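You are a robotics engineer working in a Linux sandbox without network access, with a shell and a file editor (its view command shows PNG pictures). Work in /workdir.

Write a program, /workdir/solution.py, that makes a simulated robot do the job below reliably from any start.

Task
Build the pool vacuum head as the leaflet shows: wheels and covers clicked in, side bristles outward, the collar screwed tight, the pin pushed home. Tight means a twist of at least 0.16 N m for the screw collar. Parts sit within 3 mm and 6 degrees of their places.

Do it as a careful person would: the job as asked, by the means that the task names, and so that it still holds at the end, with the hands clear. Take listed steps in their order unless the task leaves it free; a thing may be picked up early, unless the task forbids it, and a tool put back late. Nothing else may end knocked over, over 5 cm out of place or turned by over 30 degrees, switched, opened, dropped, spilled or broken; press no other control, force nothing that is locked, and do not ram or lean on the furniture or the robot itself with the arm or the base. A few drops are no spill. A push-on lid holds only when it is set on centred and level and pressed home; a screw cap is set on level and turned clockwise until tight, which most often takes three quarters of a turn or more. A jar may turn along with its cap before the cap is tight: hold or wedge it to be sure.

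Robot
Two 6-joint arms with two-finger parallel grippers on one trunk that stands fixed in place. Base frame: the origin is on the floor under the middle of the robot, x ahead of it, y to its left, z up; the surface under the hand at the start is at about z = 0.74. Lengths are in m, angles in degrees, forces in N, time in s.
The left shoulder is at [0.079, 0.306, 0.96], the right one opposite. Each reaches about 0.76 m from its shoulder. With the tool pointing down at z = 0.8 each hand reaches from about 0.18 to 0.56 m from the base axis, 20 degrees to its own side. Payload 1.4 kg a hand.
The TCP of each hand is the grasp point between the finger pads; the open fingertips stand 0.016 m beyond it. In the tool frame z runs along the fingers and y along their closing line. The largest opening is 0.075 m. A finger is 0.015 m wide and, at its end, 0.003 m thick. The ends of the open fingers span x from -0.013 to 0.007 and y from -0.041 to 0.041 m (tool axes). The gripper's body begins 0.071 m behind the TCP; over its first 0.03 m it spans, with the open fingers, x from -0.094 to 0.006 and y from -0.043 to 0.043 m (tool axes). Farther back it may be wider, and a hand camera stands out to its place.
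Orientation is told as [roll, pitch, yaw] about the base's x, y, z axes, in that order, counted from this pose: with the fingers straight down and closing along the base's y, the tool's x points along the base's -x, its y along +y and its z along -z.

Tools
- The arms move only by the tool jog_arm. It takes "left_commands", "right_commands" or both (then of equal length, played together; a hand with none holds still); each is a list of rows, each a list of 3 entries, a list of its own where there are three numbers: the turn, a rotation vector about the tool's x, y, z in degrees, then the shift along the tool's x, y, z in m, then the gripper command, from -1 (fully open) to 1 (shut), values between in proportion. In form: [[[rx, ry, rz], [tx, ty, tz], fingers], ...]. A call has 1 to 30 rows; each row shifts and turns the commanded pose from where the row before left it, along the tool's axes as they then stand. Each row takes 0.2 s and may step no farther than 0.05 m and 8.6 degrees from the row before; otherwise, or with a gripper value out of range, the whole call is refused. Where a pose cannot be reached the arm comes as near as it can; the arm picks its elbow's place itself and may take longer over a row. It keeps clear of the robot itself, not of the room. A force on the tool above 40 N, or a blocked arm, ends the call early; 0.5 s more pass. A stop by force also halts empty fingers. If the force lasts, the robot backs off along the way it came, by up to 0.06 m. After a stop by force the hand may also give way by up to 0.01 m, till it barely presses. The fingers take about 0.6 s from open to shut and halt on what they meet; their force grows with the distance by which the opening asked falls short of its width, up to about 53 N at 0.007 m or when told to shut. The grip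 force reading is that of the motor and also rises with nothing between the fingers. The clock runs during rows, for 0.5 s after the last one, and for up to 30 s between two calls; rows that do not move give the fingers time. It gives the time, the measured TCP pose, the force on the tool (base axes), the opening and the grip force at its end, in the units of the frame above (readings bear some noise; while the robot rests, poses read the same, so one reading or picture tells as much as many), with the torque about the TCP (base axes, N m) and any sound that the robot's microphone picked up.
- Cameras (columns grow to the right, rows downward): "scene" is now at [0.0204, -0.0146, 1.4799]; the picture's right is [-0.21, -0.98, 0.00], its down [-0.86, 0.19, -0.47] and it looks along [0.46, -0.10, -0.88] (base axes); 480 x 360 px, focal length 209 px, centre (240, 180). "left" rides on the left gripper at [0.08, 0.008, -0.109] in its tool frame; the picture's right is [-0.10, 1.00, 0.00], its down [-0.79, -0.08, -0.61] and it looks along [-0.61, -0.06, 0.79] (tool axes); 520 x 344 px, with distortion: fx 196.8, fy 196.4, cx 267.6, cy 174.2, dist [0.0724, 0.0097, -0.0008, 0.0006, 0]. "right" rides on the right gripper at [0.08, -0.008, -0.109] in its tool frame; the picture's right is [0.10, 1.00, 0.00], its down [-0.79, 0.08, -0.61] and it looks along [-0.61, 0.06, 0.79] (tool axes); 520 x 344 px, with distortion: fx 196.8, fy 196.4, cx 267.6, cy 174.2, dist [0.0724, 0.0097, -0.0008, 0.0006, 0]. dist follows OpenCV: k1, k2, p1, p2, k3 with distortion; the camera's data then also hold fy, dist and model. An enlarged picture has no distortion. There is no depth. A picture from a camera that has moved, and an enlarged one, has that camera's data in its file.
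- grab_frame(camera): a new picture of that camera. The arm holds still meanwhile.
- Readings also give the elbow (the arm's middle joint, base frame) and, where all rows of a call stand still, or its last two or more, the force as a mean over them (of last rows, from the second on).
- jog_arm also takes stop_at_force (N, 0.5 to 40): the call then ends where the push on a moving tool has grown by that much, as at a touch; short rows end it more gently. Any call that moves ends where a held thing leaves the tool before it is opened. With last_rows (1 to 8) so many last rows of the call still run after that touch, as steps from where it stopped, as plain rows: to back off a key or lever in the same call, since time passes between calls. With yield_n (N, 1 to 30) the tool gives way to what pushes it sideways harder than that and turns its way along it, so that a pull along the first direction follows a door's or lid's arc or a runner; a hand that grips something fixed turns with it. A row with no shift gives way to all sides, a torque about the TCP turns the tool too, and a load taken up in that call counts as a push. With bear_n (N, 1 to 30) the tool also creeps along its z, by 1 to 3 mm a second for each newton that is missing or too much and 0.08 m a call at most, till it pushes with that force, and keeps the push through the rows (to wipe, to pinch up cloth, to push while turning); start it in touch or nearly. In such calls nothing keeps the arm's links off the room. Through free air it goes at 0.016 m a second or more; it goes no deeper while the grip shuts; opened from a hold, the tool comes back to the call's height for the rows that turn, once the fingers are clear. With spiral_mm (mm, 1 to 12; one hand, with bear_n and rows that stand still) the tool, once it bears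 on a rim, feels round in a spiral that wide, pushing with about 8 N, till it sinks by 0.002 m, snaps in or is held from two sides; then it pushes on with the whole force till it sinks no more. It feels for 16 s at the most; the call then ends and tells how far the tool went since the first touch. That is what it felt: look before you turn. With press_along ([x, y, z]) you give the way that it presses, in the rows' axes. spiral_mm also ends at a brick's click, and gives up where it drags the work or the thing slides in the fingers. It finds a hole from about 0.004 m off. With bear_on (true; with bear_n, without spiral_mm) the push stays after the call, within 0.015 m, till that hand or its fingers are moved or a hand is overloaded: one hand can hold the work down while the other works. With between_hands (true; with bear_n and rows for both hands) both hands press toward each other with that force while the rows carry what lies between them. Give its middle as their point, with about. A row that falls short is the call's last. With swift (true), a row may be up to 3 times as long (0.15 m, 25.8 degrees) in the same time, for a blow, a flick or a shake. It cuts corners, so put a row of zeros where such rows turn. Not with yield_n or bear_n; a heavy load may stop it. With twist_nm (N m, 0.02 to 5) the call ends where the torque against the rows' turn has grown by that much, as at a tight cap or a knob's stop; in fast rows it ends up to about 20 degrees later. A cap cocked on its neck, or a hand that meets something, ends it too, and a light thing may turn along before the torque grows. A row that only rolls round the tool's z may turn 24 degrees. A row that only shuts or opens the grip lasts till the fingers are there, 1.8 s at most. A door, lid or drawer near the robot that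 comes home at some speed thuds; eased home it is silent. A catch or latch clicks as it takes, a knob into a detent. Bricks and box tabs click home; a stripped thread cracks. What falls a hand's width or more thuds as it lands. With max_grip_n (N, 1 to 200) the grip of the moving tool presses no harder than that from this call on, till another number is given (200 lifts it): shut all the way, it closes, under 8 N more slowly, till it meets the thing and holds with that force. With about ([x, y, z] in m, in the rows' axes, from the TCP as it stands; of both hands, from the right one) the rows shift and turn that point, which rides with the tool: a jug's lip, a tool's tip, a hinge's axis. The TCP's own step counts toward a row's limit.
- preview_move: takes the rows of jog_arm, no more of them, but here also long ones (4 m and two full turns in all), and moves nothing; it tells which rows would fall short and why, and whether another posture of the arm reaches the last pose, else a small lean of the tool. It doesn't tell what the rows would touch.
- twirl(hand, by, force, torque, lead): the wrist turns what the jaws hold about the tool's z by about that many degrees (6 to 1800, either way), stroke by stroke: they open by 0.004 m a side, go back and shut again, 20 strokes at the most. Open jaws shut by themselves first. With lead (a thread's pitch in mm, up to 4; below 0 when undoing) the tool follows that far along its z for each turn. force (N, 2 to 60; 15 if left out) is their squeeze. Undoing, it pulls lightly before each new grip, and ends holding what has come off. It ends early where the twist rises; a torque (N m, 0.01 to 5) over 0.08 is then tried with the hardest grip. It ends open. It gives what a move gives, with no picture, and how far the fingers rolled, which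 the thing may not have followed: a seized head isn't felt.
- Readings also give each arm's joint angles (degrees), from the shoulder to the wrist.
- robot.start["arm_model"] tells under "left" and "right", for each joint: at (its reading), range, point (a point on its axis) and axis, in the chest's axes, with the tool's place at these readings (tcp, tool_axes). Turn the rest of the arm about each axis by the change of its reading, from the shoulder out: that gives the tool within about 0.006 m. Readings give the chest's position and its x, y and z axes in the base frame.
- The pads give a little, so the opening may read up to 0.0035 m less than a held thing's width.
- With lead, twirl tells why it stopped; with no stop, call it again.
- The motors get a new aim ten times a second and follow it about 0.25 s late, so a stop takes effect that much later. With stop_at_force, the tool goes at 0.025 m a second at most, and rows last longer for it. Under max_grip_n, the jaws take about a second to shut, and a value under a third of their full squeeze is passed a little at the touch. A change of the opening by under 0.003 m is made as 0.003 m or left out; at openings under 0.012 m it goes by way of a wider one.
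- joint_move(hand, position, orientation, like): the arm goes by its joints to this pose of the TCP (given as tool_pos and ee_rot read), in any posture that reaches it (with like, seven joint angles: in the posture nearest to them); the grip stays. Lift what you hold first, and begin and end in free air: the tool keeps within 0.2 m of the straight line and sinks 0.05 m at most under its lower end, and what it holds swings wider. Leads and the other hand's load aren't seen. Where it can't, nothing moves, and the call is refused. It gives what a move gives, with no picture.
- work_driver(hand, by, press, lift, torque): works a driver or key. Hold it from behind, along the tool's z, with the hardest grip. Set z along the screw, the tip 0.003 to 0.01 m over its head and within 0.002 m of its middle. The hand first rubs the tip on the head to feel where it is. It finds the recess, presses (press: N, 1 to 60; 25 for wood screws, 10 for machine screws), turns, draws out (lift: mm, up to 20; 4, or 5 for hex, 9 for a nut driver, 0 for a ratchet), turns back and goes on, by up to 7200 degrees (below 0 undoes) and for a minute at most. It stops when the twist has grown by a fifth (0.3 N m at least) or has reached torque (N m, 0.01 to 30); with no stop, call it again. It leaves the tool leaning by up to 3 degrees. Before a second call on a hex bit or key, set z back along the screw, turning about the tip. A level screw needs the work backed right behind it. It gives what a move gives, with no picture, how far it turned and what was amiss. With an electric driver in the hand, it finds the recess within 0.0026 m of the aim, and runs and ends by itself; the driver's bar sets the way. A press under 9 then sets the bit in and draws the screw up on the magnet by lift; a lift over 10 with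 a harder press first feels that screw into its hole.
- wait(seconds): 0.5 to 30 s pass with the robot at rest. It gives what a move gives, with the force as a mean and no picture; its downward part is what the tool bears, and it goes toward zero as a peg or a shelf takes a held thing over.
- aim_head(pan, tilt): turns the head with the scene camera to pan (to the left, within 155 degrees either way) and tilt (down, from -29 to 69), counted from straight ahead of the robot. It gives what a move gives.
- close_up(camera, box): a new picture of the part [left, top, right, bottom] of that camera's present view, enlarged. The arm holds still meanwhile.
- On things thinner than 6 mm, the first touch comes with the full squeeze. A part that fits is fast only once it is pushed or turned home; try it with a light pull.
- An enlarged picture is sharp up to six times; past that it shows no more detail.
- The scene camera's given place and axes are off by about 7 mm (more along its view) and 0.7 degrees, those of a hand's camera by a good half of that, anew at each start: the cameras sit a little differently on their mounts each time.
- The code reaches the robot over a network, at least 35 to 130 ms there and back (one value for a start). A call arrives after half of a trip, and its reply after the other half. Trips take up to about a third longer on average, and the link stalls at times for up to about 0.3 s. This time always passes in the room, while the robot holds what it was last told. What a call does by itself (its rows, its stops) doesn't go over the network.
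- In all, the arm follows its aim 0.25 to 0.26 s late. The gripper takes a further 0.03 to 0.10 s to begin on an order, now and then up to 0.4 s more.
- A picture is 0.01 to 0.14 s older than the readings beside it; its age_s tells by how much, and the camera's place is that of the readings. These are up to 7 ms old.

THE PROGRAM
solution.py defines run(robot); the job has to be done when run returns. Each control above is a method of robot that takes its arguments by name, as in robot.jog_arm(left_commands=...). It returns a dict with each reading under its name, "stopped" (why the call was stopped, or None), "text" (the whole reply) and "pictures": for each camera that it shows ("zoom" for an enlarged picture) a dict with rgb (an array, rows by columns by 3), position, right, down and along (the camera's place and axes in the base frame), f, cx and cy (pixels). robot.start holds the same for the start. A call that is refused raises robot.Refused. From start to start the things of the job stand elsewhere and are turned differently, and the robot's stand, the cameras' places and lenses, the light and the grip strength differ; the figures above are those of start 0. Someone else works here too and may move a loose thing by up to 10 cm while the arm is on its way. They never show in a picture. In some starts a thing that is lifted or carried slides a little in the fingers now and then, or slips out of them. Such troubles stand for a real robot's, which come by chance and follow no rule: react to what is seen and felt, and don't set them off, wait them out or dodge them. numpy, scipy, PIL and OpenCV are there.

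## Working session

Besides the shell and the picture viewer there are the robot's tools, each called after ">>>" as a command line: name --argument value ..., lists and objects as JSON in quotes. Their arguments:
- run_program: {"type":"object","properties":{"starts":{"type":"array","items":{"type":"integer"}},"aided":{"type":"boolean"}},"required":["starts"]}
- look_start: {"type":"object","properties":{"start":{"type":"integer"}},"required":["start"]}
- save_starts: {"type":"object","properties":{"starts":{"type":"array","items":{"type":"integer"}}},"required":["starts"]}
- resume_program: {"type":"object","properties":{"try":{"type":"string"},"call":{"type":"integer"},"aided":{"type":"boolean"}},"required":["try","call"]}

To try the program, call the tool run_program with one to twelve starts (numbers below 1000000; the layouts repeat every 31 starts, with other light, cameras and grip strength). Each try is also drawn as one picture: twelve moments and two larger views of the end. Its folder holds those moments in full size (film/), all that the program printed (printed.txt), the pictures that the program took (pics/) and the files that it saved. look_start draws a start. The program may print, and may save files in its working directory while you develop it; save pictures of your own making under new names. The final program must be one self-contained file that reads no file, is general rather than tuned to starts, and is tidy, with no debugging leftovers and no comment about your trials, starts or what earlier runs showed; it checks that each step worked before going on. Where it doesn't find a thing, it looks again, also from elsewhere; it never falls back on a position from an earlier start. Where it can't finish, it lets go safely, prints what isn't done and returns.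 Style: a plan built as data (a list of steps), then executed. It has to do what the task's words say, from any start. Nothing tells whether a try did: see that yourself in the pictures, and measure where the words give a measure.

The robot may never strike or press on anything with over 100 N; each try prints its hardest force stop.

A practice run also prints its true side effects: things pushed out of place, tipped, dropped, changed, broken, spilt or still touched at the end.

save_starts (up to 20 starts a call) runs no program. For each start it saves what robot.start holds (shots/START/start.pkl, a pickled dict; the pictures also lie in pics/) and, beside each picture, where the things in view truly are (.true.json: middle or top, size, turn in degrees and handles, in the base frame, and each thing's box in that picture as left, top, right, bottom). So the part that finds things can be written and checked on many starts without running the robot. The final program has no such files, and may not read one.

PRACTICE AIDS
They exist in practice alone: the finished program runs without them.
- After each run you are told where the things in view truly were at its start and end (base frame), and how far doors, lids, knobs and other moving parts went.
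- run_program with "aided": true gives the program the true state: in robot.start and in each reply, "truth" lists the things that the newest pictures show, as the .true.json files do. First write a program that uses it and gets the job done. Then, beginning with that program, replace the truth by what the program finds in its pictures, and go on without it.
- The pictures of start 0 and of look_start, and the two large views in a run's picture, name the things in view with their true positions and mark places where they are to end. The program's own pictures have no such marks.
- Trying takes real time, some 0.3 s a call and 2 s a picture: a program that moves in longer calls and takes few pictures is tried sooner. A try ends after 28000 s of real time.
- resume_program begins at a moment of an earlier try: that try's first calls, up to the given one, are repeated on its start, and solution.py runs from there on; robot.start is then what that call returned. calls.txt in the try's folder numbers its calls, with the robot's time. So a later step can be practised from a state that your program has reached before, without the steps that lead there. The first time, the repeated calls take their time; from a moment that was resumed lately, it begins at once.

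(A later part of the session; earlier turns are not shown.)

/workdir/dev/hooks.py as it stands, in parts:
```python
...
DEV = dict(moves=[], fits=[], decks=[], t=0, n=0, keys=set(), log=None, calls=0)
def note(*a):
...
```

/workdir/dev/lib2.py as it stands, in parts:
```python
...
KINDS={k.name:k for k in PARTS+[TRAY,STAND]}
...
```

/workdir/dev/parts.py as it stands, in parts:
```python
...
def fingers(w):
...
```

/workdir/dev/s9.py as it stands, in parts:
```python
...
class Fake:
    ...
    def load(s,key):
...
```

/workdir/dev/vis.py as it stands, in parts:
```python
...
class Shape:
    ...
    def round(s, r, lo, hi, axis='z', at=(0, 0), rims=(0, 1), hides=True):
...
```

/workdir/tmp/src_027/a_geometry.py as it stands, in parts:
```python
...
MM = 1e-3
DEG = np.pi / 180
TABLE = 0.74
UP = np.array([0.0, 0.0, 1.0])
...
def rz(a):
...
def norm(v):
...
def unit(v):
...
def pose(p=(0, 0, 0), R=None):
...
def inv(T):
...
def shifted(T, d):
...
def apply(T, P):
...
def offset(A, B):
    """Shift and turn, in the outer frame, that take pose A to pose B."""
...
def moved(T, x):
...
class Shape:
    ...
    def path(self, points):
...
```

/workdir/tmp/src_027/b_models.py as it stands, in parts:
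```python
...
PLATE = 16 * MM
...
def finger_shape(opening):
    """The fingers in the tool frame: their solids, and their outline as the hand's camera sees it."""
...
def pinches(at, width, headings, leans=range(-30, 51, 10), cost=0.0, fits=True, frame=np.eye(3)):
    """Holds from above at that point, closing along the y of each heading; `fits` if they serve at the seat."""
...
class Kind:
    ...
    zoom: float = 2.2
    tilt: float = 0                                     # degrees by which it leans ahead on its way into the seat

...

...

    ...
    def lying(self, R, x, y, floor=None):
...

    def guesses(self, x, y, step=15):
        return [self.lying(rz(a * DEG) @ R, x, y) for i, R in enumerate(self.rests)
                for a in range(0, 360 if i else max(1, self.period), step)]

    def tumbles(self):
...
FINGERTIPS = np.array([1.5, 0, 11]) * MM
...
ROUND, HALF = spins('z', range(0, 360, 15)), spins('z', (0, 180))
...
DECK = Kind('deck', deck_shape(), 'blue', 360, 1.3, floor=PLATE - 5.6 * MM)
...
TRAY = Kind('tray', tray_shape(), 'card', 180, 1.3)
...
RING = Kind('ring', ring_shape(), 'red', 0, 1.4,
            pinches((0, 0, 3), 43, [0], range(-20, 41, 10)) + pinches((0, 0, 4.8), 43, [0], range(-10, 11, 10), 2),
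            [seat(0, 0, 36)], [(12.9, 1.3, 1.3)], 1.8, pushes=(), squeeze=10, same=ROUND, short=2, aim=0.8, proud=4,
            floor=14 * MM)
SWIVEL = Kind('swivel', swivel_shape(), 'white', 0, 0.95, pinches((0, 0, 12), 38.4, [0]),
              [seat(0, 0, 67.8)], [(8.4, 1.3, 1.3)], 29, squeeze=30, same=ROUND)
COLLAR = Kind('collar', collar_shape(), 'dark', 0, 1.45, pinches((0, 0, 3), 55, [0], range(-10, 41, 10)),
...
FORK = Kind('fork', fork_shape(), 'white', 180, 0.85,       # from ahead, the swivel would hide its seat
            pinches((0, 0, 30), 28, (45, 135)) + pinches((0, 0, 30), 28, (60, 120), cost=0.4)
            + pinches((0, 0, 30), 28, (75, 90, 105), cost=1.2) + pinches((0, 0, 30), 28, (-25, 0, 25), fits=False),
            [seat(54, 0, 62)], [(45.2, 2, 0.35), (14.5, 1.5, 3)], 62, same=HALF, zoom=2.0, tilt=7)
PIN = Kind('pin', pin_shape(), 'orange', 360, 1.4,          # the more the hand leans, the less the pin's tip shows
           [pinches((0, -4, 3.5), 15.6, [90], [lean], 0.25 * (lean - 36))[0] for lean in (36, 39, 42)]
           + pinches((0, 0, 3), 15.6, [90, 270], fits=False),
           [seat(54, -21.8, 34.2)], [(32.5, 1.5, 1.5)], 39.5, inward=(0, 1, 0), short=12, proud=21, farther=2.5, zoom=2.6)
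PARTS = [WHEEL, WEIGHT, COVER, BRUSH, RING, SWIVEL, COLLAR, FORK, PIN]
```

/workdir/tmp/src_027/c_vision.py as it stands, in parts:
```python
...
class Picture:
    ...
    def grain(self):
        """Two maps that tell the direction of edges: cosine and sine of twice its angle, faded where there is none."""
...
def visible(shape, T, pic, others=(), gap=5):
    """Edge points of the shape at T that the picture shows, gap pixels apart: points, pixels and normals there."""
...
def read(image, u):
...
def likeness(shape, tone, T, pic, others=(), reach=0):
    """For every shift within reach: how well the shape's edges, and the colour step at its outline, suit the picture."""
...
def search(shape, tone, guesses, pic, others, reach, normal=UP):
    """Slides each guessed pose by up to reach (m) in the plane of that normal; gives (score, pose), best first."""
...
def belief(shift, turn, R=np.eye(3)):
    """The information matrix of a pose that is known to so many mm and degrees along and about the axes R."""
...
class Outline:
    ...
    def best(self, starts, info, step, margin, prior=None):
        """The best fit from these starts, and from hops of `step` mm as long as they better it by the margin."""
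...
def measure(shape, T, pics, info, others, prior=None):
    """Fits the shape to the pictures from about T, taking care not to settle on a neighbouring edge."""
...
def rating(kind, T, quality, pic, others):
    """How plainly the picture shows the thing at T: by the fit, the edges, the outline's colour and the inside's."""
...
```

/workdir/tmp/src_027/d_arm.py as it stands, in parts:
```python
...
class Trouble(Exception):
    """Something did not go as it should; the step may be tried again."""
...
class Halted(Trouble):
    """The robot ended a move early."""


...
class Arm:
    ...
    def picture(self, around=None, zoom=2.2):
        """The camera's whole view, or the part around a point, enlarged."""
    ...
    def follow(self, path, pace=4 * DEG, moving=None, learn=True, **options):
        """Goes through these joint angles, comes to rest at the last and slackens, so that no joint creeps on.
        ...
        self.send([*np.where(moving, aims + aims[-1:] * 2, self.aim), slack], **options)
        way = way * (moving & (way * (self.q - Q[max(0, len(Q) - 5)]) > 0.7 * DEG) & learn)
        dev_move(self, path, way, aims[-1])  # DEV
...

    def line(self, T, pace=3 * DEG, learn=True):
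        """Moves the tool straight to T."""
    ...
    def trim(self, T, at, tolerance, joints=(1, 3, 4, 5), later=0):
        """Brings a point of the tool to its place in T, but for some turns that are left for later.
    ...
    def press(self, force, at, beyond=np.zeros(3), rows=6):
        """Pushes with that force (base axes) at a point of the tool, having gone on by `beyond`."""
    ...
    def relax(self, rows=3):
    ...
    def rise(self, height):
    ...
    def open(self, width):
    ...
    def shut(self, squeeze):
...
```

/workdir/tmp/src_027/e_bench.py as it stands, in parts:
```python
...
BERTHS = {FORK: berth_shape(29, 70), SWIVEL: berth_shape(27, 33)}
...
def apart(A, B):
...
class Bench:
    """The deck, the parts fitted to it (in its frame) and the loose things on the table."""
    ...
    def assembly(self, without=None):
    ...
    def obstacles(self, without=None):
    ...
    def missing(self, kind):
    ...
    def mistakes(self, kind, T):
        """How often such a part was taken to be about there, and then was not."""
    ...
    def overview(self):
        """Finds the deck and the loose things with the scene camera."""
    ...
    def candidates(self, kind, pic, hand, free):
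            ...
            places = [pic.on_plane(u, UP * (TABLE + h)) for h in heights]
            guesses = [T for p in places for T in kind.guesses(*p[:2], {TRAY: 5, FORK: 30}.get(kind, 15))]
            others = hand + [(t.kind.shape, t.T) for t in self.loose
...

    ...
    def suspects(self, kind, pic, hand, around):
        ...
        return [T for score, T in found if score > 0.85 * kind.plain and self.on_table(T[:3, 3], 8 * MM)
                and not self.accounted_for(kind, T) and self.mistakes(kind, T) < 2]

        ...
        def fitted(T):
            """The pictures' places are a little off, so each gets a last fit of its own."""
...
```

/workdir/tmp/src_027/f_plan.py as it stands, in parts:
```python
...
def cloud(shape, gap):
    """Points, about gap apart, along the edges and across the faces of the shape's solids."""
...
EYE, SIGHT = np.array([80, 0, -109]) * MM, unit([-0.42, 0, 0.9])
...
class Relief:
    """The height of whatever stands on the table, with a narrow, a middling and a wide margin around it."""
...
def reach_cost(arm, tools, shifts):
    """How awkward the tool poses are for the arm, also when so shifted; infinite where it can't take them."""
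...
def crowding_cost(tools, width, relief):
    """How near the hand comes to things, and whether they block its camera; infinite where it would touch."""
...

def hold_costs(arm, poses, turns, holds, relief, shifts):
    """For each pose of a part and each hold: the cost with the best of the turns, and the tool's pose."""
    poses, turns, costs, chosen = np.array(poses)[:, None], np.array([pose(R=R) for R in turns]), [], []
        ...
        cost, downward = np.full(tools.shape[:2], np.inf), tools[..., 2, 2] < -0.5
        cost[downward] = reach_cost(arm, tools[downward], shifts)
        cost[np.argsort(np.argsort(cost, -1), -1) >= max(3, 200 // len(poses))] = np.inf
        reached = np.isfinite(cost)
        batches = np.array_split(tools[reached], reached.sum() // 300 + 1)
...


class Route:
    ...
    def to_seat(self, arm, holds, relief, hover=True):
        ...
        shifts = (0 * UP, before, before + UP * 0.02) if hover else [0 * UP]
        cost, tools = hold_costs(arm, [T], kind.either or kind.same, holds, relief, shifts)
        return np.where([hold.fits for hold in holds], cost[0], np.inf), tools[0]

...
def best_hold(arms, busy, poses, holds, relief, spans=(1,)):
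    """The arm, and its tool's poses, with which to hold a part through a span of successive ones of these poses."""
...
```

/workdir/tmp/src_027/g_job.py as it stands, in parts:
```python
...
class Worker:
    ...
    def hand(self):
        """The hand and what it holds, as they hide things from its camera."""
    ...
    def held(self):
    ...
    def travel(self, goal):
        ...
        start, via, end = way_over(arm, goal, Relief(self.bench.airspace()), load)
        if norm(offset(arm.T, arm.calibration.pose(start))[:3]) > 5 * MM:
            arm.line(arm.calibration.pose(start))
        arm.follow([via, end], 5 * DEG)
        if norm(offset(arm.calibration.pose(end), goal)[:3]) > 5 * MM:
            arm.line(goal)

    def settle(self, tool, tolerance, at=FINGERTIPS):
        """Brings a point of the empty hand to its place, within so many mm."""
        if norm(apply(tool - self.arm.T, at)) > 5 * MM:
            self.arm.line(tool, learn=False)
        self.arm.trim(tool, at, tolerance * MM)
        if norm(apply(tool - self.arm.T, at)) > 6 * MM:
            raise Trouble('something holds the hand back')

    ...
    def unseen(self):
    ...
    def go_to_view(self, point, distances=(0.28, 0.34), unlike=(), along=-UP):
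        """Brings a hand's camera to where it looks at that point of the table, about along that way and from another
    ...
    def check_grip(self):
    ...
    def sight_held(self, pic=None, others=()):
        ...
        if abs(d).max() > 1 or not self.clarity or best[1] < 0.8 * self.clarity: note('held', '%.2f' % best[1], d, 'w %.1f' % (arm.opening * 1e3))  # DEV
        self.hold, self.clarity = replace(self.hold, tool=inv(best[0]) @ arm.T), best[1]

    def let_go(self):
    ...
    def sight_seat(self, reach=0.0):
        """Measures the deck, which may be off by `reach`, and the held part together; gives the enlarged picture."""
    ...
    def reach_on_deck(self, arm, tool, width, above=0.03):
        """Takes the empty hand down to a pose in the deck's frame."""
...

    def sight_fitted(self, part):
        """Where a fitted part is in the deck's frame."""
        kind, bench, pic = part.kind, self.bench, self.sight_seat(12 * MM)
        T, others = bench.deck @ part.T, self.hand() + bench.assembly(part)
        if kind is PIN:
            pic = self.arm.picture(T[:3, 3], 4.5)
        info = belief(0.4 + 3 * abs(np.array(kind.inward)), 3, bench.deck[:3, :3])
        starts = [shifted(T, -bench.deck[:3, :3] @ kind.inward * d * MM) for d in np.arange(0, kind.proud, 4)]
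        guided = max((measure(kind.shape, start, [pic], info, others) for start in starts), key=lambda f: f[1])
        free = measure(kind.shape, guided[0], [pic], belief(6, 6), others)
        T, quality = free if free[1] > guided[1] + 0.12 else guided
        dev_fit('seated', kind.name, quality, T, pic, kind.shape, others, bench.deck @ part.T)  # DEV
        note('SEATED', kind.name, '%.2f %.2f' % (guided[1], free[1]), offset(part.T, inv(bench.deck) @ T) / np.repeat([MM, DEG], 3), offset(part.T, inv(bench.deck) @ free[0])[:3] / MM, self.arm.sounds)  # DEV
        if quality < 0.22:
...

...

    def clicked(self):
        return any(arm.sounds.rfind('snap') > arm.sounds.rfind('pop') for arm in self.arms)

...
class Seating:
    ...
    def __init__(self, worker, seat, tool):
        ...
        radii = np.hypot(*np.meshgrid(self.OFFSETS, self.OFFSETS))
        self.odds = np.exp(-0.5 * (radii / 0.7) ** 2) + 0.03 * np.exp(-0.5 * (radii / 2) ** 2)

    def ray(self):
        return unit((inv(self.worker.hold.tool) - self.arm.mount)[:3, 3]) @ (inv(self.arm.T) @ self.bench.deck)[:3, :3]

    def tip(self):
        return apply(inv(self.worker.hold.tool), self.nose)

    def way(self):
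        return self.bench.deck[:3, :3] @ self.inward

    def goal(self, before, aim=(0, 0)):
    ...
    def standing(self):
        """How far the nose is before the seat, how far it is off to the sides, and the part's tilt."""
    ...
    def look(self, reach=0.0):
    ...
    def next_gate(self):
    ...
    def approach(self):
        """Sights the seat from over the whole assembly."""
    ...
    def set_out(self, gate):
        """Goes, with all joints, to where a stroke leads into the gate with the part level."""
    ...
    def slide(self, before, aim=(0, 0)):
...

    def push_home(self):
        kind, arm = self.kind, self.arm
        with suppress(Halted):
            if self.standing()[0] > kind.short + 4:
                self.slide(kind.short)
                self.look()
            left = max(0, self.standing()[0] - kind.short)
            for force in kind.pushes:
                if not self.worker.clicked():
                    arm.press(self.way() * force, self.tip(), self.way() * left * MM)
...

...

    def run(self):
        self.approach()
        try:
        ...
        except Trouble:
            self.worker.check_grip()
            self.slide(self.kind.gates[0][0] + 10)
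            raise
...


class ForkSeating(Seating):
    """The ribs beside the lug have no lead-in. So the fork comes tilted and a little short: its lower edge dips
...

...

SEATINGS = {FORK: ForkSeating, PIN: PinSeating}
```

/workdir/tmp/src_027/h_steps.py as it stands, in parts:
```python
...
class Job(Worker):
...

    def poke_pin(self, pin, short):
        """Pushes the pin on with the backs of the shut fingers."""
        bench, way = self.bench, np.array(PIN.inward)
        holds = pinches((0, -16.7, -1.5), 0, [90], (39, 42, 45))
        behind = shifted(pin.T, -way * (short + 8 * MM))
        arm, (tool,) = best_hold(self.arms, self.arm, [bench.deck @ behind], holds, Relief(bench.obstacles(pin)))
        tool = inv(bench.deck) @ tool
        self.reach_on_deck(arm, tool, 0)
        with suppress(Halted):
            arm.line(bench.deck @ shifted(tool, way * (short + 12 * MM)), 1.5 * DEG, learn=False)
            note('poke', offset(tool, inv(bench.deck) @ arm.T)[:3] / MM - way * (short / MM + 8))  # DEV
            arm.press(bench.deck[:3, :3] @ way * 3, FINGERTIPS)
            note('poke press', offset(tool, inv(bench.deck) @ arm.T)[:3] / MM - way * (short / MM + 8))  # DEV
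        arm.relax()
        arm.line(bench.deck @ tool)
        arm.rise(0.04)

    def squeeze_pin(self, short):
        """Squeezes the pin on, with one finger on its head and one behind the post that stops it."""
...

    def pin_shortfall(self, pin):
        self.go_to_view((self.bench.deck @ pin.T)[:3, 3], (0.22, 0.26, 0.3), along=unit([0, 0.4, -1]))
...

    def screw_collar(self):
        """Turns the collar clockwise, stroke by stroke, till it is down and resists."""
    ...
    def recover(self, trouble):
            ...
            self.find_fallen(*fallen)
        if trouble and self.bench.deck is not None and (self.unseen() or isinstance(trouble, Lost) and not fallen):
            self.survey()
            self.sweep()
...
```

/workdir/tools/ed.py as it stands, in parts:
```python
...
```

View /workdir/tmp/m.png

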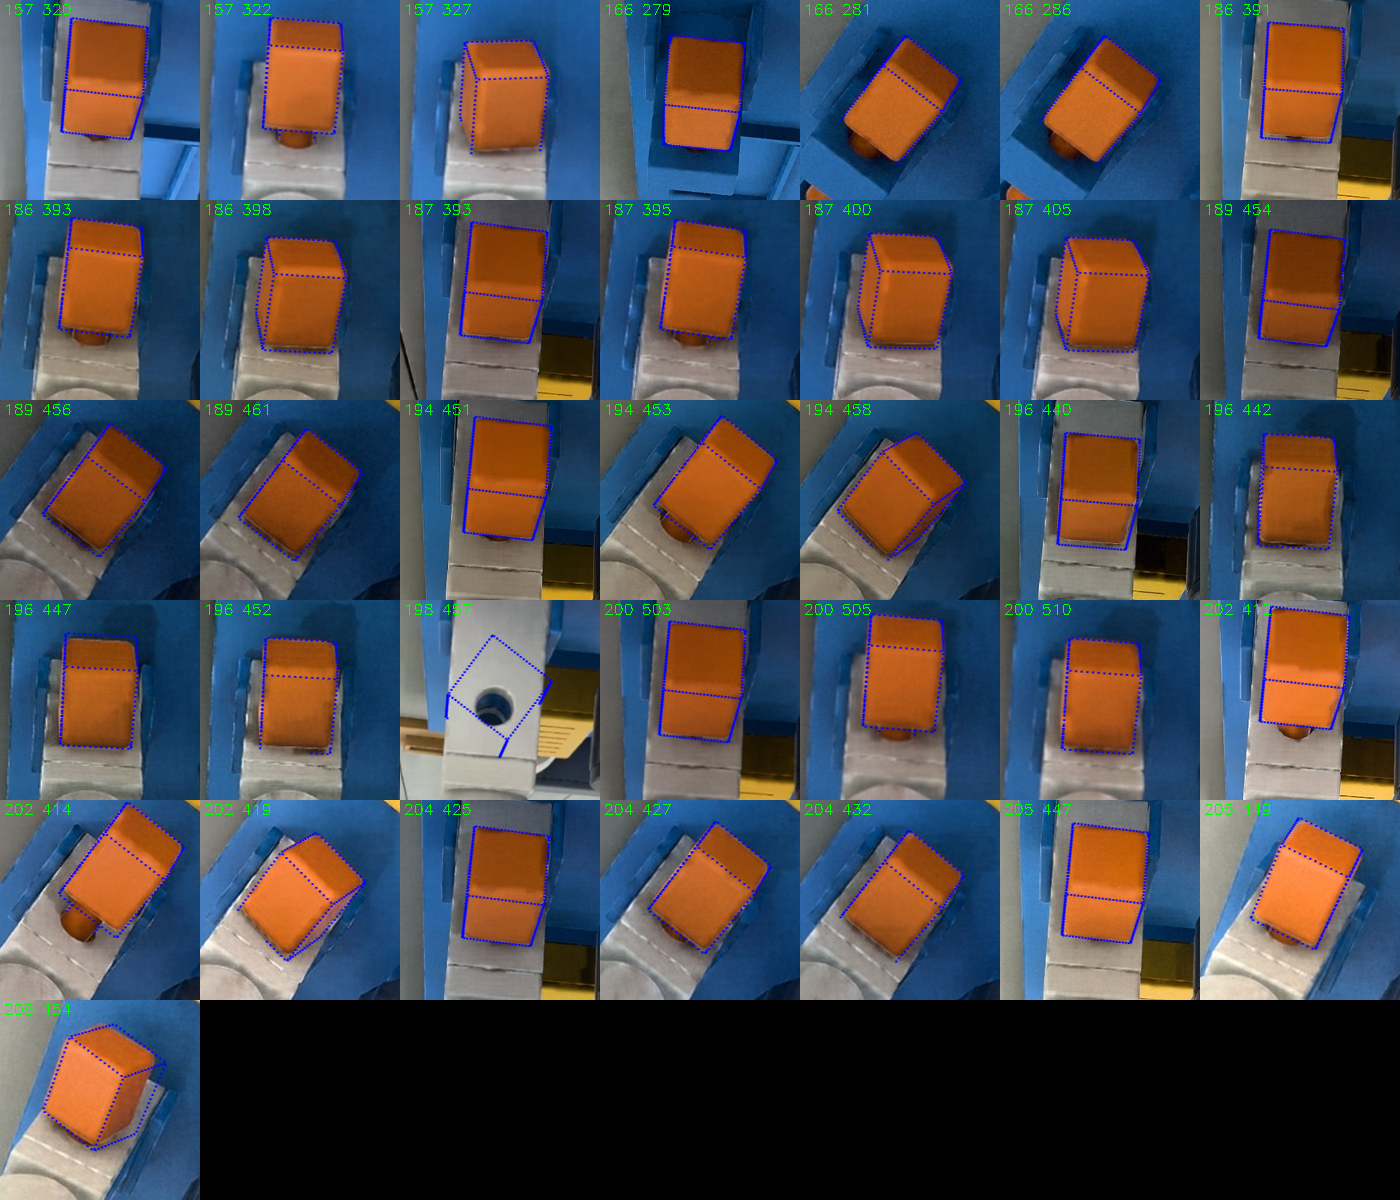

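```bash
cd /workdir/dev && cat > /tmp/st2.py <<'E'
import re,glob,numpy as np,collections,os
Q=collections.defaultdict(list)
for d in sorted(glob.glob('../runs/02[467]_start*')):
    if not os.path.exists(d+'/log.txt'): continue
    kind=None
    for l in open(d+'/log.txt'):
        m=re.search(r'fit (\d+) held (\w+) ([\d.]+)',l)
        if m: kind=m.group(2); n=m.group(1); Q[kind].append(float(m.group(3)))
        m=re.search(r'\d held ([\d.]+) \[(.*)\]',l)
        if m:
            v=np.array(m.group(2).split(),float)
            if abs(v[:3]).max()>5 or abs(v[3:]).max()>8 or float(m.group(1))<.3: print(d[8:],n,kind,l[5:].strip())
for k,v in Q.items(): print(k,len(v),np.percentile(v,[0,1,5,25,50]).round(2))
E
python /tmp/st2.py
```

```text
026_start159 84 brush 708 held 0.59 [ 5.5 -0.3 -2.6 -0.5 -2.   0.4] w 56.6
026_start159 95 brush 978 held 0.50 [ 0.4  0.1 -1.7  0.3 -8.2  0. ] w 56.6
026_start166 115 brush 1051 held 0.52 [-3.1  0.1 -5.6  0.2 36.2 -0.5] w 56.8
026_start166 120 brush 1060 held 0.49 [  6.4   0.1   4.7  -1.3 -22.9   0.1] w 56.8
026_start168 66 wheel 758 held 0.39 [ 0.2  0.6 -0.6 -2.1  0.   8.2] w 13.0
026_start168 113 brush 1232 held 0.53 [ 0.2  0.1 -1.7 -0.7 -8.1 -0.4] w 56.7
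027_start189 222 brush 1191 held 0.43 [ -0.2   0.2   0.7   0.1 -12.1   0.1] w 56.5
027_start189 319 brush 1630 held 0.49 [-0.1  0.  -0.9  0.3 -8.5  0.1] w 56.5
027_start190 260 brush 1202 held 0.72 [-1.9  0.1 -0.4 -0.6 -9.5  0.3] w 56.8
027_start190 308 ring 1418 held 0.41 [-0.   0.2 -0.7  0.1  9.4 -0.1] w 42.0
027_start190 314 ring 1431 held 0.46 [-3.1 -0.1 -2.4  0.6  8.8 -0.7] w 41.6
027_start190 330 ring 1471 held 0.54 [-5.8  0.  -0.9  2.  -1.8 -2.4] w 41.6
027_start190 372 ring 1656 held 0.42 [ 3.2  0.3 14.6  0.1 15.4 -0.2] w 41.6
027_start190 374 ring 1660 held 0.40 [-6.4  1.1 10.1 -0.5  4.2  1. ] w 41.6
027_start190 375 ring 1682 held 0.31 [ -7.1  -0.7  -2.2   0.3 -10.6  -0.5] w 41.6
027_start191 148 weight 764 held 0.17 [ 6.2  0.2 -7.6  0.  24.8  0.1] w 29.5
027_start191 150 weight 767 held 0.12 [ 1.   0.1  0.7 -0.  -1.7  0. ] w 29.5
027_start191 152 weight 771 held 0.27 [ 2.3 -0.6  1.9 -0.4 -4.4 -0.4] w 29.5
027_start191 156 weight 780 held 0.26 [ 0.1  0.2  0.1 -0.3 -0.1  0.9] w 29.5
027_start191 180 weight 823 held 0.54 [ 1.6 -0.1 -0.2  0.1 13.5 -0. ] w 29.5
027_start191 181 weight 866 held 0.40 [ -8.9  -0.4   8.3  -0.3 -20.1   0.5] w 29.5
027_start194 186 weight 962 held 0.28 [-6.  -0.5 10.3 -0.  -7.9  0.2] w 29.5
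027_start194 188 weight 965 held 0.27 [ 3.1  0.6 -5.9 -0.6 -8.4 -1.3] w 29.5
027_start194 190 weight 969 held 0.52 [ 2.3 -0.1 -3.5  0.7 16.5  1.1] w 29.5
027_start194 204 weight 1006 held 0.24 [-4.9 -0.2  4.9  0.4  0.1 -0.1] w 29.5
027_start194 211 weight 1030 held 0.56 [ 6.8  0.7  0.5  0.5 12.4  0.4] w 29.5
027_start196 172 weight 1044 held 0.68 [-0.4  1.3 12.8  0.1 24.2  0.2] w 53.3
027_start196 308 brush 1780 held 0.55 [-0.2 -0.1 -1.4 -0.  -8.5 -0. ] w 56.8
027_start198 443 pin 2522 held 0.63 [-2.4  0.1  8.9 -0.3 18.5  0.4] w 15.0
027_start200 370 fork 1948 held 0.23 [ 0.6 -0.5 -0.6  0.1  0.3 -1.1] w 26.5
027_start202 275 ring 1425 held 0.59 [ -0.2  -0.    0.4   1.  -16.2  -0.1] w 41.9
weight 611 [0.12 0.29 0.48 0.57 0.62]
swivel 89 [0.32 0.34 0.38 0.43 0.46]
fork 537 [0.23 0.29 0.31 0.49 0.52]
pin 406 [0.42 0.45 0.47 0.52 0.55]
wheel 410 [0.38 0.42 0.46 0.55 0.6 ]
brush 276 [0.33 0.34 0.37 0.43 0.49]
ring 118 [0.31 0.32 0.37 0.51 0.57]
collar 134 [0.28 0.31 0.38 0.42 0.46]
cover 409 [0.55 0.58 0.65 0.7  0.73]
```

```bash
cd /workdir/tools && cat > /tmp/e28.py <<'E'
from ed import *
# arm
sub(D,"(way * (self.q - Q[max(0, len(Q) - 5)]) > 0.7 * DEG)","(way * (Q[-1] - Q[max(0, len(Q) - 5)]) > 0.7 * DEG)")
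sub(G,"""        if norm(offset(arm.T, arm.calibration.pose(start))[:3]) > 5 * MM:
            arm.line(arm.calibration.pose(start))
        arm.follow([via, end], 5 * DEG)
""","""        top = arm.calibration.pose(start)
        for tries in range(4):
            if (top - arm.T)[2, 3] > 8 * MM or not tries and norm((top - arm.T)[:3, 3]) > 5 * MM:
                arm.line(top)
        if (top - arm.T)[2, 3] > 12 * MM:
            raise Halted('the hand does not rise')
        arm.follow([via, end], 5 * DEG)
""")
sub(G,'''        """Brings a point of the empty hand to its place, within so many mm."""
''','''        """Brings a point of the empty hand to its place, within so many mm. A stretched arm can't do it as finely."""
''')
sub(G,"        self.arm.trim(tool, at, tolerance * MM)\n","        self.arm.trim(tool, at, max(tolerance, 2.5 * (self.arm.q[2] < 50 * DEG)) * MM)\n")
sub(G,"raise Trouble('something holds the hand back')","raise Halted('something holds the hand back')")
sub(D,'"""The robot ended a move early."""','"""A move has ended short of its goal."""')
# sight of the seat
sub(B,"    tilt: float = 0 ","    flattest: float = 12                                # degrees over level from which its seat can't be sighted\n    tilt: float = 0 ")
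sub(B,"short=2, aim=0.8, proud=4,\n            floor=14 * MM)","short=2, aim=0.8, proud=4,\n            floor=14 * MM, farther=-1.5, flattest=16)")
sub(B,"29, squeeze=30, same=ROUND)","29, squeeze=30, same=ROUND, farther=-1.4, flattest=0)")
sub(B,"39.5, inward=(0, 1, 0), short=12, proud=21, farther=2.5, zoom=2.6)","39.5, inward=(0, 1, 0), proud=21, farther=2.5, zoom=2.6,\n           flattest=0)")
sub(F,"def hold_costs(",'''def sight_cost(kind, tools):
    """How badly the hand's camera sees the seat of the held part, for looking at it too flatly."""
    slope = np.arcsin(tools[..., 2, :3] @ unit(EYE - FINGERTIPS)) / DEG
    return 8 * np.maximum(0, 1 - (slope - kind.flattest) / 15)


def hold_costs(''')
sub(F,"def hold_costs(arm, poses, turns, holds, relief, shifts):","def hold_costs(arm, poses, turns, holds, relief, shifts, seating=None):")
sub(F,'''    """For each pose of a part and each hold: the cost with the best of the turns, and the tool's pose."""''',
'''    """For each pose of a part and each hold: the cost with the best of the turns, and the tool's pose."""''')
sub(F,"        cost[downward] = reach_cost(arm, tools[downward], shifts)\n","        cost[downward] = reach_cost(arm, tools[downward], shifts)\n        cost += sight_cost(seating, tools) if seating else 0\n")
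sub(F,"kind.either or kind.same, holds, relief, shifts)","kind.either or kind.same, holds, relief, shifts, kind)")
sub(G,"""        self.odds = np.exp(-0.5 * (radii / 0.7) ** 2) + 0.03 * np.exp(-0.5 * (radii / 2) ** 2)
""","""        self.odds = np.exp(-0.5 * (radii / 0.7) ** 2) + 0.03 * np.exp(-0.5 * (radii / 2) ** 2)
        self.planned = self.awkwardness()

    def awkwardness(self):
        tool = self.goal(self.kind.short)[None]
        return (reach_cost(self.arm, tool, [0 * UP]) + sight_cost(self.kind, tool))[0]

    def check_hold(self):
        if self.awkwardness() > self.planned + 5:
            raise Trouble(f'the {self.kind.name} has turned too far in the fingers')
""")
between(G,"    def run(self):\n        self.approach()","        self.worker.check_grip()\n        self.bench.fitted.append","""    def draw_back(self):
        distance = self.kind.gates[0][0] + 10 - self.standing()[0]
        with suppress(Halted):
            self.arm.line(shifted(self.arm.T, -self.way() * max(2, distance) * MM), 1.5 * DEG, learn=False)

    def run(self):
        self.approach()
        self.check_hold()
        try:
            self.set_out(self.kind.gates[0])
            for _ in range(12):
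                if not self.through():
                    self.check_hold()
                    self.try_gate(self.next_gate())
            if not self.through():
                raise Trouble(f'the {self.kind.name} does not go in')
            self.push_home()
        except Trouble:
            self.worker.check_grip()
            self.draw_back()
            raise
""")
sub(G,"        self.hold, self.clarity = replace(self.hold, tool=inv(best[0]) @ arm.T), best[1]\n",
"        if best[1] > 0.25:\n            self.hold, self.clarity = replace(self.hold, tool=inv(best[0]) @ arm.T), best[1]\n")
sub(H,"""        if trouble and self.bench.deck is not None and (self.unseen() or isinstance(trouble, Lost) and not fallen):
""","""        astray = isinstance(trouble, (Lost, Halted)) and not fallen
        if trouble and self.bench.deck is not None and (astray or self.unseen()):
""")
# ring
sub(G,"class ForkSeating(Seating):",'''class RingSeating(Seating):
    """Where the ring lands on the neck, that side tips up in the fingers. So it is led off toward that side."""

    def insist(self):
        if self.standing()[2] < 4 * DEG:
            return super().insist()
        normal = self.worker.held()[:3, 2]
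        for step in (-unit(normal * [1, 1, 0]) * normal[2] * 3 * MM, -UP * 6 * MM):
            with suppress(Halted):
                self.arm.line(shifted(self.arm.T, step), 1.5 * DEG, learn=False)


class ForkSeating(Seating):''')
sub(G,"SEATINGS = {FORK","SEATINGS = {RING: RingSeating, FORK")
sub(B,"""    def guesses(self, x, y, step=15):
        return [self.lying(rz(a * DEG) @ R, x, y) for i, R in enumerate(self.rests)
                for a in range(0, 360 if i else max(1, self.period), step)]
""","""    def guesses(self, x, y, step, near=True):
        \"\"\"The ways in which it may lie there; only a near look tells whether it is still on its first floor.\"\"\"
        return [self.lying(rz(a * DEG) @ R, x, y, floor) for floor in {self.floor, self.floor * (not near)}
                for i, R in enumerate(self.rests) for a in range(0, 360 if i else max(1, self.period), step)]
""")
sub(E,"kind.guesses(*p[:2], {TRAY: 5, FORK: 30}.get(kind, 15))]","kind.guesses(*p[:2], {TRAY: 5, FORK: 30}.get(kind, 15), bool(hand))]")
sub(E,"and self.mistakes(kind, T) < 2]","and self.mistakes(kind, T) < 4]")
# pin
between(G,"    def sight_fitted(self, part):","        free = measure(kind.shape, guided[0]",'''    def sight_fitted(self, part):
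        """Where a fitted part is in the deck's frame. The pin may also have rolled in its holes."""
        kind, bench, pic, rolls = part.kind, self.bench, self.sight_seat(12 * MM), [0]
        T, others = bench.deck @ part.T, self.hand() + bench.assembly(part)
        if kind is PIN:
            pic, rolls = self.arm.picture(T[:3, 3], 4.5), range(-30, 46, 15)
        along, way = np.abs(kind.inward), bench.deck[:3, :3] @ kind.inward
        info = belief(0.4 + 3 * along, 3 + np.ptp(rolls) / 8 * along, bench.deck[:3, :3])
        starts = [moved(T, np.r_[-way * d * MM, way * a * DEG]) for d in np.arange(0, kind.proud, 4) for a in rolls]
        starts.sort(key=lambda S: -likeness(kind.shape, kind.tone, S, pic, others, 3).sum(0).max())
        guided = max((measure(kind.shape, start, [pic], info, others) for start in starts[:6]),
                     key=lambda found: rating(kind, *found, pic, others))
''')
between(G,'''    def push_home(self):
        """Held lightly''',"\n\nSEATINGS",'''    def push_home(self):
        """Held lightly, the pin follows its holes and does not jam."""
        self.arm.shut(8)
        for before in (5, 1):
            if self.standing()[0] > 12:
                self.slide(before)
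                self.look()
        self.worker.ease_pin_on(self.standing()[0] * MM)
''')
sub(G,"    def clicked(self):",'''    def ease_pin_on(self, short):
        """Pushes the pinched pin on by a little more than it is short."""
        arm, way = self.arm, self.bench.deck[:3, :3] @ PIN.inward
        q0 = arm.T  # DEV
        with suppress(Halted):
            arm.line(shifted(arm.T, way * (min(short, 14 * MM) + 3 * MM)), 1.5 * DEG, learn=False)
            arm.press(way * 3, FINGERTIPS)
        note('ease', short * 1e3, offset(q0, arm.T) / np.repeat([MM, DEG], 3), 'w %.1f' % (arm.opening * 1e3))  # DEV

    def clicked(self):''')
between(H,"    def poke_pin(self","    def squeeze_pin",'''    def pinch_pin(self, pin, short):
        """Takes the pin lightly by the back of its head, which sets that square, and pushes it on."""
        bench, holds = self.bench, pinches((0, -6, 3.5), 15.6, [90], (36, 39, 42))
        T = bench.deck @ shifted(pin.T, -short * np.array(PIN.inward))
        arm, (tool,) = best_hold(self.arms, self.arm, [T], holds, Relief(bench.obstacles(pin)))
        tool = inv(bench.deck) @ tool
        self.reach_on_deck(arm, tool, 32 * MM)
        self.settle(bench.deck @ tool, 1.2)
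        arm.shut(8)
        self.ease_pin_on(short)
        arm.relax()
        arm.open(30 * MM)
        arm.rise(0.04)

''')
between(H,"    def pin_shortfall(self","    def screw_collar",'''    def sight_pin(self, pin):
        """By how much the pin is short of home, and how far it has rolled."""
        place = (self.bench.deck @ pin.T)[:3, 3]
        self.go_to_view(place, (0.22, 0.26, 0.3), along=unit([0, 0.4, -1]))
        miss, ray = offset(pin.T, self.sight_fitted(pin)), place - (self.arm.T @ self.arm.mount)[:3, 3]
        return max(0, miss[2] * ray[1] / ray[2] - miss[1]), abs(miss[4])

    def push_pin(self):
        """Pushes the pin till it is seen to be home. If it sticks, the deck would slide, so then it is squeezed."""
        pin, squeezed = self.last_fitted(PIN), False
        for tries in range(7):
            short, roll = self.sight_pin(pin)
            home = short < (3 if squeezed else 1.8) * MM
            if home and roll < 4.5 * DEG:
                return
            if tries % 2 and not home and short < 14 * MM:
                squeezed = self.squeeze_pin(short)
            else:
                self.pinch_pin(pin, short)
        raise Trouble('the pin does not go home')

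''')
E
PYTHONPATH=. python /tmp/e28.py && cd .. && grep -n "short" src/*.py | grep -v "^src/d_\|^src/h_" | cut -c1-170
```

```text
src/b_models.py:209:    short: float = 0                                    # mm before the seat at which it is let go
src/b_models.py:261:        long, short = 'xy' if x > y else 'yx'
src/b_models.py:262:        return spins(long, (*tilts, 90, 90 + tilt / 2, 180)) + spins(short, (*tilts, 90))
src/b_models.py:306:            [seat(0, 0, 36)], [(12.9, 1.3, 1.3)], 1.8, pushes=(), squeeze=10, same=ROUND, short=2, aim=0.8, proud=4,
src/b_models.py:311:              [seat(0, 0, 35.2)], [(73.5, 3, 3), (50, 1.4, 1.4)], pushes=(4,), squeeze=30, same=ROUND, short=8, proud=11)
src/f_plan.py:129:        T = shifted(self.bench.deck @ kind.entering(self.seat), -inward * kind.short * MM)
src/g_job.py:383:    def ease_pin_on(self, short):
src/g_job.py:384:        """Pushes the pinched pin on by a little more than it is short."""
src/g_job.py:388:            arm.line(shifted(arm.T, way * (min(short, 14 * MM) + 3 * MM)), 1.5 * DEG, learn=False)
src/g_job.py:390:        note('ease', short * 1e3, offset(q0, arm.T) / np.repeat([MM, DEG], 3), 'w %.1f' % (arm.opening * 1e3))  # DEV
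src/g_job.py:421:        tool = self.goal(self.kind.short)[None]
src/g_job.py:529:            if self.standing()[0] > kind.short + 4:
src/g_job.py:530:                self.slide(kind.short)
src/g_job.py:532:            left = max(0, self.standing()[0] - kind.short)
src/g_job.py:581:    """The ribs beside the lug have no lead-in. So the fork comes tilted and a little short: its lower edge dips
```

```bash
cd /workdir/dev && cat > /tmp/c1.py <<'E'
from lib2 import *
deck=pose((.38,0,TABLE+PLATE))
solids=[(DECK.shape,deck)]+[(k.shape,deck@S) for k in PARTS[:-1] for S in k.seats]
rel=Relief(solids)
fork=cloud(FORK.shape,1*MM); fork=apply(deck@FORK.seats[0],fork)
from scipy.spatial import cKDTree
tr=cKDTree(fork)
for y in (-4,-5,-6,-7):
  for lean in (36,39,42,45):
    h=pinches((0,y,3.5),15.6,[90],[lean])[0]
    out=[]
    for short in (0,3,6,12):
        tool=deck@shifted(PIN.seats[0],[0,-short*MM,0])@h.tool
        out.append(crowding_cost(tool[None],h.width,rel)[0])
    tool=deck@PIN.seats[0]@h.tool; P=apply(tool,cloud(finger_shape(15.6*MM),1*MM)); d=tr.query(P)[0]
    print(y,lean,out,'clear %.1f'%(d.min()*1e3),(P[d.argmin()]-deck[:3,3])*1e3)
E
PYTHONPATH=.:$PYTHONPATH python /tmp/c1.py
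```

```text
-4 36 [np.float64(inf), np.float64(0.8), np.float64(0.8), np.float64(0.0)] clear 0.3 [ 44.17 -10.21 120.04]
-4 39 [np.float64(0.8), np.float64(0.8), np.float64(0.0), np.float64(0.0)] clear 3.9 [ 44.17 -14.54 120.74]
-4 42 [np.float64(0.8), np.float64(0.0), np.float64(0.0), np.float64(0.0)] clear 6.3 [ 46.17 -18.73  76.07]
-4 45 [np.float64(0.8), np.float64(0.0), np.float64(0.0), np.float64(0.0)] clear 6.5 [ 45.53 -18.78  37.75]
-5 36 [np.float64(inf), np.float64(0.8), np.float64(0.8), np.float64(0.0)] clear 1.1 [ 44.17 -11.21 120.04]
-5 39 [np.float64(0.8), np.float64(0.8), np.float64(0.0), np.float64(0.0)] clear 4.7 [ 44.31 -15.63 118.9 ]
-5 42 [np.float64(0.8), np.float64(0.0), np.float64(0.0), np.float64(0.0)] clear 7.2 [ 46.17 -19.73  76.07]
-5 45 [np.float64(0.8), np.float64(0.0), np.float64(0.0), np.float64(0.0)] clear 7.5 [ 45.53 -19.78  37.75]
-6 36 [np.float64(0.8), np.float64(0.8), np.float64(0.8), np.float64(0.0)] clear 1.9 [ 44.17 -12.21 120.04]
-6 39 [np.float64(0.8), np.float64(0.0), np.float64(0.0), np.float64(0.0)] clear 5.5 [ 44.31 -16.63 118.9 ]
-6 42 [np.float64(0.8), np.float64(0.0), np.float64(0.0), np.float64(0.0)] clear 8.2 [ 46.17 -20.73  76.07]
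-6 45 [np.float64(0.8), np.float64(0.0), np.float64(0.0), np.float64(0.0)] clear 8.5 [ 45.53 -20.78  37.75]
-7 36 [np.float64(0.8), np.float64(0.8), np.float64(0.0), np.float64(0.0)] clear 2.7 [ 44.17 -13.21 120.04]
-7 39 [np.float64(0.8), np.float64(0.0), np.float64(0.0), np.float64(0.0)] clear 6.3 [ 44.31 -17.63 118.9 ]
-7 42 [np.float64(0.0), np.float64(0.0), np.float64(0.0), np.float64(0.0)] clear 9.1 [ 46.17 -21.73  76.07]
-7 45 [np.float64(0.0), np.float64(0.0), np.float64(0.0), np.float64(0.0)] clear 9.5 [ 45.53 -21.78  37.75]
```

```bash
cd /workdir/tools && cat > /tmp/e29.py <<'E'
from ed import *
sub(B,"39.5, inward=(0, 1, 0), proud=21, farther=2.5, zoom=2.6,\n           flattest=0)","39.5, inward=(0, 1, 0), short=12, proud=21, farther=2.5,\n           zoom=2.6, flattest=0)")
between(G,'''    def push_home(self):
        """Held lightly''',"\n\nSEATINGS",'''    def push_home(self):
        """Held lightly, the pin follows its holes and does not jam. The hand stops before it would touch the fork."""
        self.arm.shut(8)
        for beyond in (0, 4, 8):
            if self.standing()[0] > self.kind.short:
                self.slide(5 - beyond)
                self.look()
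''')
between(G,"    def ease_pin_on","    def clicked(self):","")
sub(H,"pinches((0, -6, 3.5), 15.6, [90], (36, 39, 42))","pinches((0, -7, 3.5), 15.6, [90], (40, 43, 46))")
between(H,"        bench, holds = self.bench, pinches((0, -7","        arm.relax()\n        arm.open(30","""        bench, way = self.bench, np.array(PIN.inward)
        holds = pinches((0, -7, 3.5), 15.6, [90], (40, 43, 46))
        behind = bench.deck @ shifted(pin.T, -way * short)
        arm, (tool,) = best_hold(self.arms, self.arm, [behind], holds, Relief(bench.obstacles(pin)))
        tool = inv(bench.deck) @ tool
        self.reach_on_deck(arm, tool, 32 * MM)
        self.settle(bench.deck @ tool, 1.2)
        arm.shut(8)
        note('pinch', offset(tool, inv(bench.deck) @ arm.T) / np.repeat([MM, DEG], 3), 'w %.1f' % (arm.opening * 1e3))  # DEV
        with suppress(Halted):
            arm.line(bench.deck @ shifted(tool, way * (short + 4 * MM)), 1.5 * DEG, learn=False)
            arm.press(bench.deck[:3, :3] @ way * 3, FINGERTIPS)
        note('pushed', short * 1e3, offset(tool, inv(bench.deck) @ arm.T) / np.repeat([MM, DEG], 3), 'w %.1f' % (arm.opening * 1e3))  # DEV
""")
sub(H,"        return max(0, miss[2] * ray[1] / ray[2] - miss[1]), abs(miss[4])","        note('PIN', '%.1f' % ((miss[2] * ray[1] / ray[2] - miss[1]) * 1e3), '%.1f' % (miss[4] / DEG))  # DEV\n        return max(0, miss[2] * ray[1] / ray[2] - miss[1]), abs(miss[4])")
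E
PYTHONPATH=. python /tmp/e29.py && cd .. && ls runs/009_start* -d | wc -l; ls dev/s[1-8].py; cat dev/s8.py | head -40; cat shots/0/pics/*scene.true.json | head -c 900
```

```text
12
dev/s1.py
dev/s2.py
dev/s3.py
dev/s4.py
dev/s5.py
dev/s6.py
dev/s7.py
dev/s8.py
from lib2 import *
F=pickle.load(open('../tmp/brush.pkl','rb')); R=[]
for f in F:
    if f['stage']!='inspect' or f['T'][2,2]<.9 or f['q'][1]<.4: continue
    p=unpic(f); hand=[(hand_shape(f['w']),f['tool'])]; T=f['T']
    if (f['run'][9:],f['n']) in [('40',194),('40',218),('104',213),('109',214),('112',291),('96',268),('109',224)] : continue
    for k,(row,b) in enumerate(BRUSH_ROWS):
        u=p.project(apply(T,row[in_view(BRUSH.shape,T,row,p,hand)]))
        if len(u)>20:
            v=read(p.image,u).mean(1); R.append((k,b,v.mean(),np.median(abs(np.diff(np.log(v+10)))),np.median(abs(np.diff(np.sqrt(v+4)))),read(p.tone('navy'),u).mean()))
R=np.array(R); np.set_printoptions(precision=3)
for k in range(9):
    r=R[R[:,0]==k]
    if len(r): print(k,len(r),*[np.percentile(r[:,c],[5,25,50,75,90,98]) for c in (3,4,5)])
{"time_s": 0.0, "things": [{"name": "vacuum head deck", "centre": [0.346, -0.141, 0.771], "size": [0.36, 0.15, 0.063], "yaw": -90.0, "tilt": 0, "foot_top_z": [0.74, 0.803], "box": [206, 163, 306, 217]}, {"name": "ballast weight", "centre": [0.545, 0.374, 0.748], "size": [0.054, 0.03, 0.017], "yaw": 38.0, "tilt": 0, "foot_top_z": [0.74, 0.757], "box": [112, 164, 128, 178]}, {"name": "ballast weight", "centre": [0.346, 0.299, 0.748], "size": [0.054, 0.03, 0.017], "yaw": -3.0, "tilt": 0, "foot_top_z": [0.74, 0.757], "box": [133, 205, 144, 221]}, {"name": "ballast weight", "centre": [0.477, 0.248, 0.748], "size": [0.054, 0.03, 0.017], "yaw": -17.0, "tilt": 0, "foot_top_z": [0.74, 0.757], "box": [145, 172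, 158, 186]}, {"name": "ballast weight", "centre": [0.377, 0.389, 0.748], "size": [0.054, 0.03, 0.017], "yaw": -115.0, "tilt": 0, "foot_top_z": [0.74, 0.757], "box": [104, 204, 123, 216]}, {"
```

```bash
cd /workdir/dev && cat > /tmp/w1.py <<'E'
from lib2 import *
import lib2, re, json
from scipy.linalg import eigvalsh
src=open('s9.py').read().split("if __name__")[0]; exec(src); lib2.note=lambda *a:None
def weakest(shape,T,pic,others):
    _,u,n=visible(shape,T,pic,others,3)
    if len(u)<8: return 0
    cos,sin=pic.grain(); a=read(cos,u)*(n[:,0]**2-n[:,1]**2)+read(sin,u)*2*n[:,0]*n[:,1]
    return eigvalsh((n.T*a)@n,n.T@n+1e-6*np.eye(2))[0]
_c=Bench.candidates; OUT=[]
def cands(s,kind,pic,hand,free):
    for score,k,T in _c(s,kind,pic,hand,free):
        OUT.append((run,k.name,score,weakest(k.shape,T,pic,[(t.kind.shape,t.T) for t in s.loose if t.kind in BERTHS]),T)); yield score,k,T
Bench.candidates=cands
runs=[r[8:] for r in sorted(glob.glob('../runs/02[147]_start*'))][int(sys.argv[1])::2]; FOUND={}
for run in runs:
    N=sorted(int(os.path.basename(f).split('_')[0]) for f in glob.glob('../runs/%s/pics/*_scene.png'%run))[1:]
    if not N: continue
    B=Bench(Fake(run,N[0])); B.overview(); FOUND[run]=[(t.kind.name,t.T) for t in B.loose]; print(run,[k.name for k in PARTS if B.missing(k)],flush=True)
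pickle.dump((OUT,FOUND),open('/tmp/w1_%s.pkl'%sys.argv[1],'wb'))
E
(OMP_NUM_THREADS=1 PYTHONPATH=.:$PYTHONPATH python /tmp/w1.py 0 > /tmp/w1_0.txt 2>&1 & OMP_NUM_THREADS=1 PYTHONPATH=.:$PYTHONPATH python /tmp/w1.py 1 > /tmp/w1_1.txt 2>&1; wait); cat /tmp/w1_?.txt
```

```text
021_start101 []
021_start104 []
021_start111 []
021_start93 ['pin']
021_start97 []
024_start124 ['pin']
024_start128 []
024_start131 []
024_start136 []
027_start186 ['pin']
027_start189 ['brush']
027_start191 []
027_start196 []
027_start200 []
027_start204 []
021_start103 []
021_start109 []
021_start112 []
021_start96 ['wheel', 'brush']
021_start98 []
024_start127 ['brush']
024_start129 []
024_start134 []
024_start141 []
027_start187 []
027_start190 []
027_start194 []
027_start198 ['wheel', 'fork']
027_start202 []
027_start205 ['wheel']
```

```bash
cd /workdir/dev && cat > /tmp/w2.py <<'E'
from lib2 import *
import re,json
OUT=[];FOUND={}
for i in '01':
    o,f=pickle.load(open('/tmp/w1_%s.pkl'%i,'rb')); OUT+=o; FOUND.update(f)
names=set(); TR={}
for L in range(20):
    pts=[]
    for f in glob.glob('../shots/%d/pics/*.true.json'%L):
        for t in json.load(open(f))['things']: names.add(t['name']); pts.append((t['name'],np.array(t['centre'])))
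    for r in glob.glob('../runs/02[147]_start*'):
        if int(r.split('start')[1])%31==L and os.path.exists(r+'/log.txt'):
            for l in open(r+'/log.txt'):
                m=re.search(r' take (\w+) .* at \[(.*?)\]',l)
                if m: pts.append((m.group(1),np.array(m.group(2).split(),float)*MM))
    TR[L]=pts
rows=[]
for run,k,score,w,T in OUT:
    L=int(run.split('start')[1])%31; d=min([norm((p-T[:3,3])[:2]) for n,p in TR[L] if k in n] or [9])
    chosen=any(n==k and apart(T,M)<1e-4 for n,M in FOUND[run])
    rows.append((k,score,w,d<.03,run,chosen,T[:2,3]*1e3))
for k in KINDS:
    R=[r for r in rows if r[0]==k and r[1]>KINDS[k].plain*.85]
    t=np.array([r[1:3] for r in R if r[3]]); f=np.array([r[1:3] for r in R if not r[3]])
    if len(t): print(k,'true',len(t),'score',np.percentile(t[:,0],[0,3,10,50]),'weak',np.percentile(t[:,1],[0,3,10,50]),'| false',len(f),*([np.percentile(f[:,0],[50,90,100]),np.percentile(f[:,1],[10,50,90,100])] if len(f) else []))
for r in rows:
    if r[0]=='wheel' and r[1]>.8 and (not r[3] or r[2]<.27 or r[1]<1.05): print(r[4],r[3],r[5],'%.2f %.2f'%r[1:3],r[6].round())
E
PYTHONPATH=.:$PYTHONPATH python /tmp/w2.py
```

```text
wheel true 118 score [1.   1.15 1.22 1.42] weak [-0.    0.27  0.36  0.47] | false 21 [1.   1.47 1.54] [-0.18  0.1   0.45  0.55]
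weight true 120 score [1.63 1.7  1.78 1.93] weak [0.32 0.41 0.46 0.55] | false 11 [1.27 1.34 1.35] [0.15 0.32 0.39 0.43]
cover true 115 score [1.63 1.81 2.01 2.46] weak [0.6  0.69 0.7  0.77] | false 8 [2.49 2.55 2.55] [0.74 0.81 0.83 0.85]
brush true 60 score [1.31 1.97 2.03 2.3 ] weak [0.32 0.43 0.48 0.57] | false 17 [1.31 1.53 1.59] [-0.12 -0.02  0.42  0.44]
ring true 52 score [1.73 1.91 2.09 2.22] weak [0.68 0.68 0.7  0.75] | false 0
swivel true 35 score [0.96 1.15 1.16 1.31] weak [0.29 0.34 0.43 0.51] | false 6 [0.9  0.96 0.99] [0.14 0.34 0.39 0.4 ]
collar true 24 score [1.81 1.96 2.07 2.29] weak [0.46 0.54 0.59 0.7 ] | false 6 [2.4  2.51 2.53] [0.63 0.75 0.84 0.86]
fork true 42 score [0.82 0.93 0.99 1.23] weak [0.34 0.35 0.38 0.44] | false 13 [0.77 1.04 1.08] [-0.04  0.04  0.13  0.19]
pin true 24 score [1.85 1.86 1.9  2.06] weak [0.35 0.35 0.38 0.56] | false 3 [1.78 1.99 2.04] [0.29 0.3  0.4  0.42]
021_start104 False True 1.47 0.55 [440. 434.]
021_start93 True True 1.44 0.16 [208.  45.]
024_start131 False True 1.53 0.55 [287. 347.]
024_start131 False False 1.14 0.10 [ 336. -239.]
024_start136 False True 1.54 0.45 [270. 402.]
027_start189 False False 1.19 -0.04 [ 405. -445.]
027_start189 False False 1.07 0.07 [ 207. -614.]
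027_start191 True True 1.21 0.06 [ 237. -597.]
027_start191 False False 0.83 0.07 [ 372. -595.]
027_start196 False False 0.91 0.12 [ 287. -799.]
027_start196 False False 0.88 -0.36 [371.  45.]
027_start200 False False 0.99 -0.18 [ 456. -381.]
027_start200 True True 1.12 0.26 [508. 289.]
027_start200 False False 0.81 -0.16 [ 601. -746.]
027_start204 False False 1.21 0.10 [ 208. -626.]
021_start109 True True 1.00 -0.00 [602. 589.]
021_start112 False False 0.86 0.44 [ 609. -339.]
021_start96 False False 1.12 0.08 [ 428. -466.]
021_start96 False False 0.81 -0.21 [ 182. -587.]
021_start98 False False 0.82 0.43 [533. 137.]
024_start127 False False 1.00 -0.09 [ 417. -448.]
024_start127 False True 1.47 0.19 [ 221. -617.]
024_start134 False False 0.90 0.24 [ 622. -366.]
024_start141 False True 1.33 0.30 [268. 280.]
024_start141 True True 1.03 0.32 [506. 271.]
027_start202 False False 0.92 0.00 [ 182. -538.]
027_start205 False False 0.88 0.40 [ 609. -342.]
```

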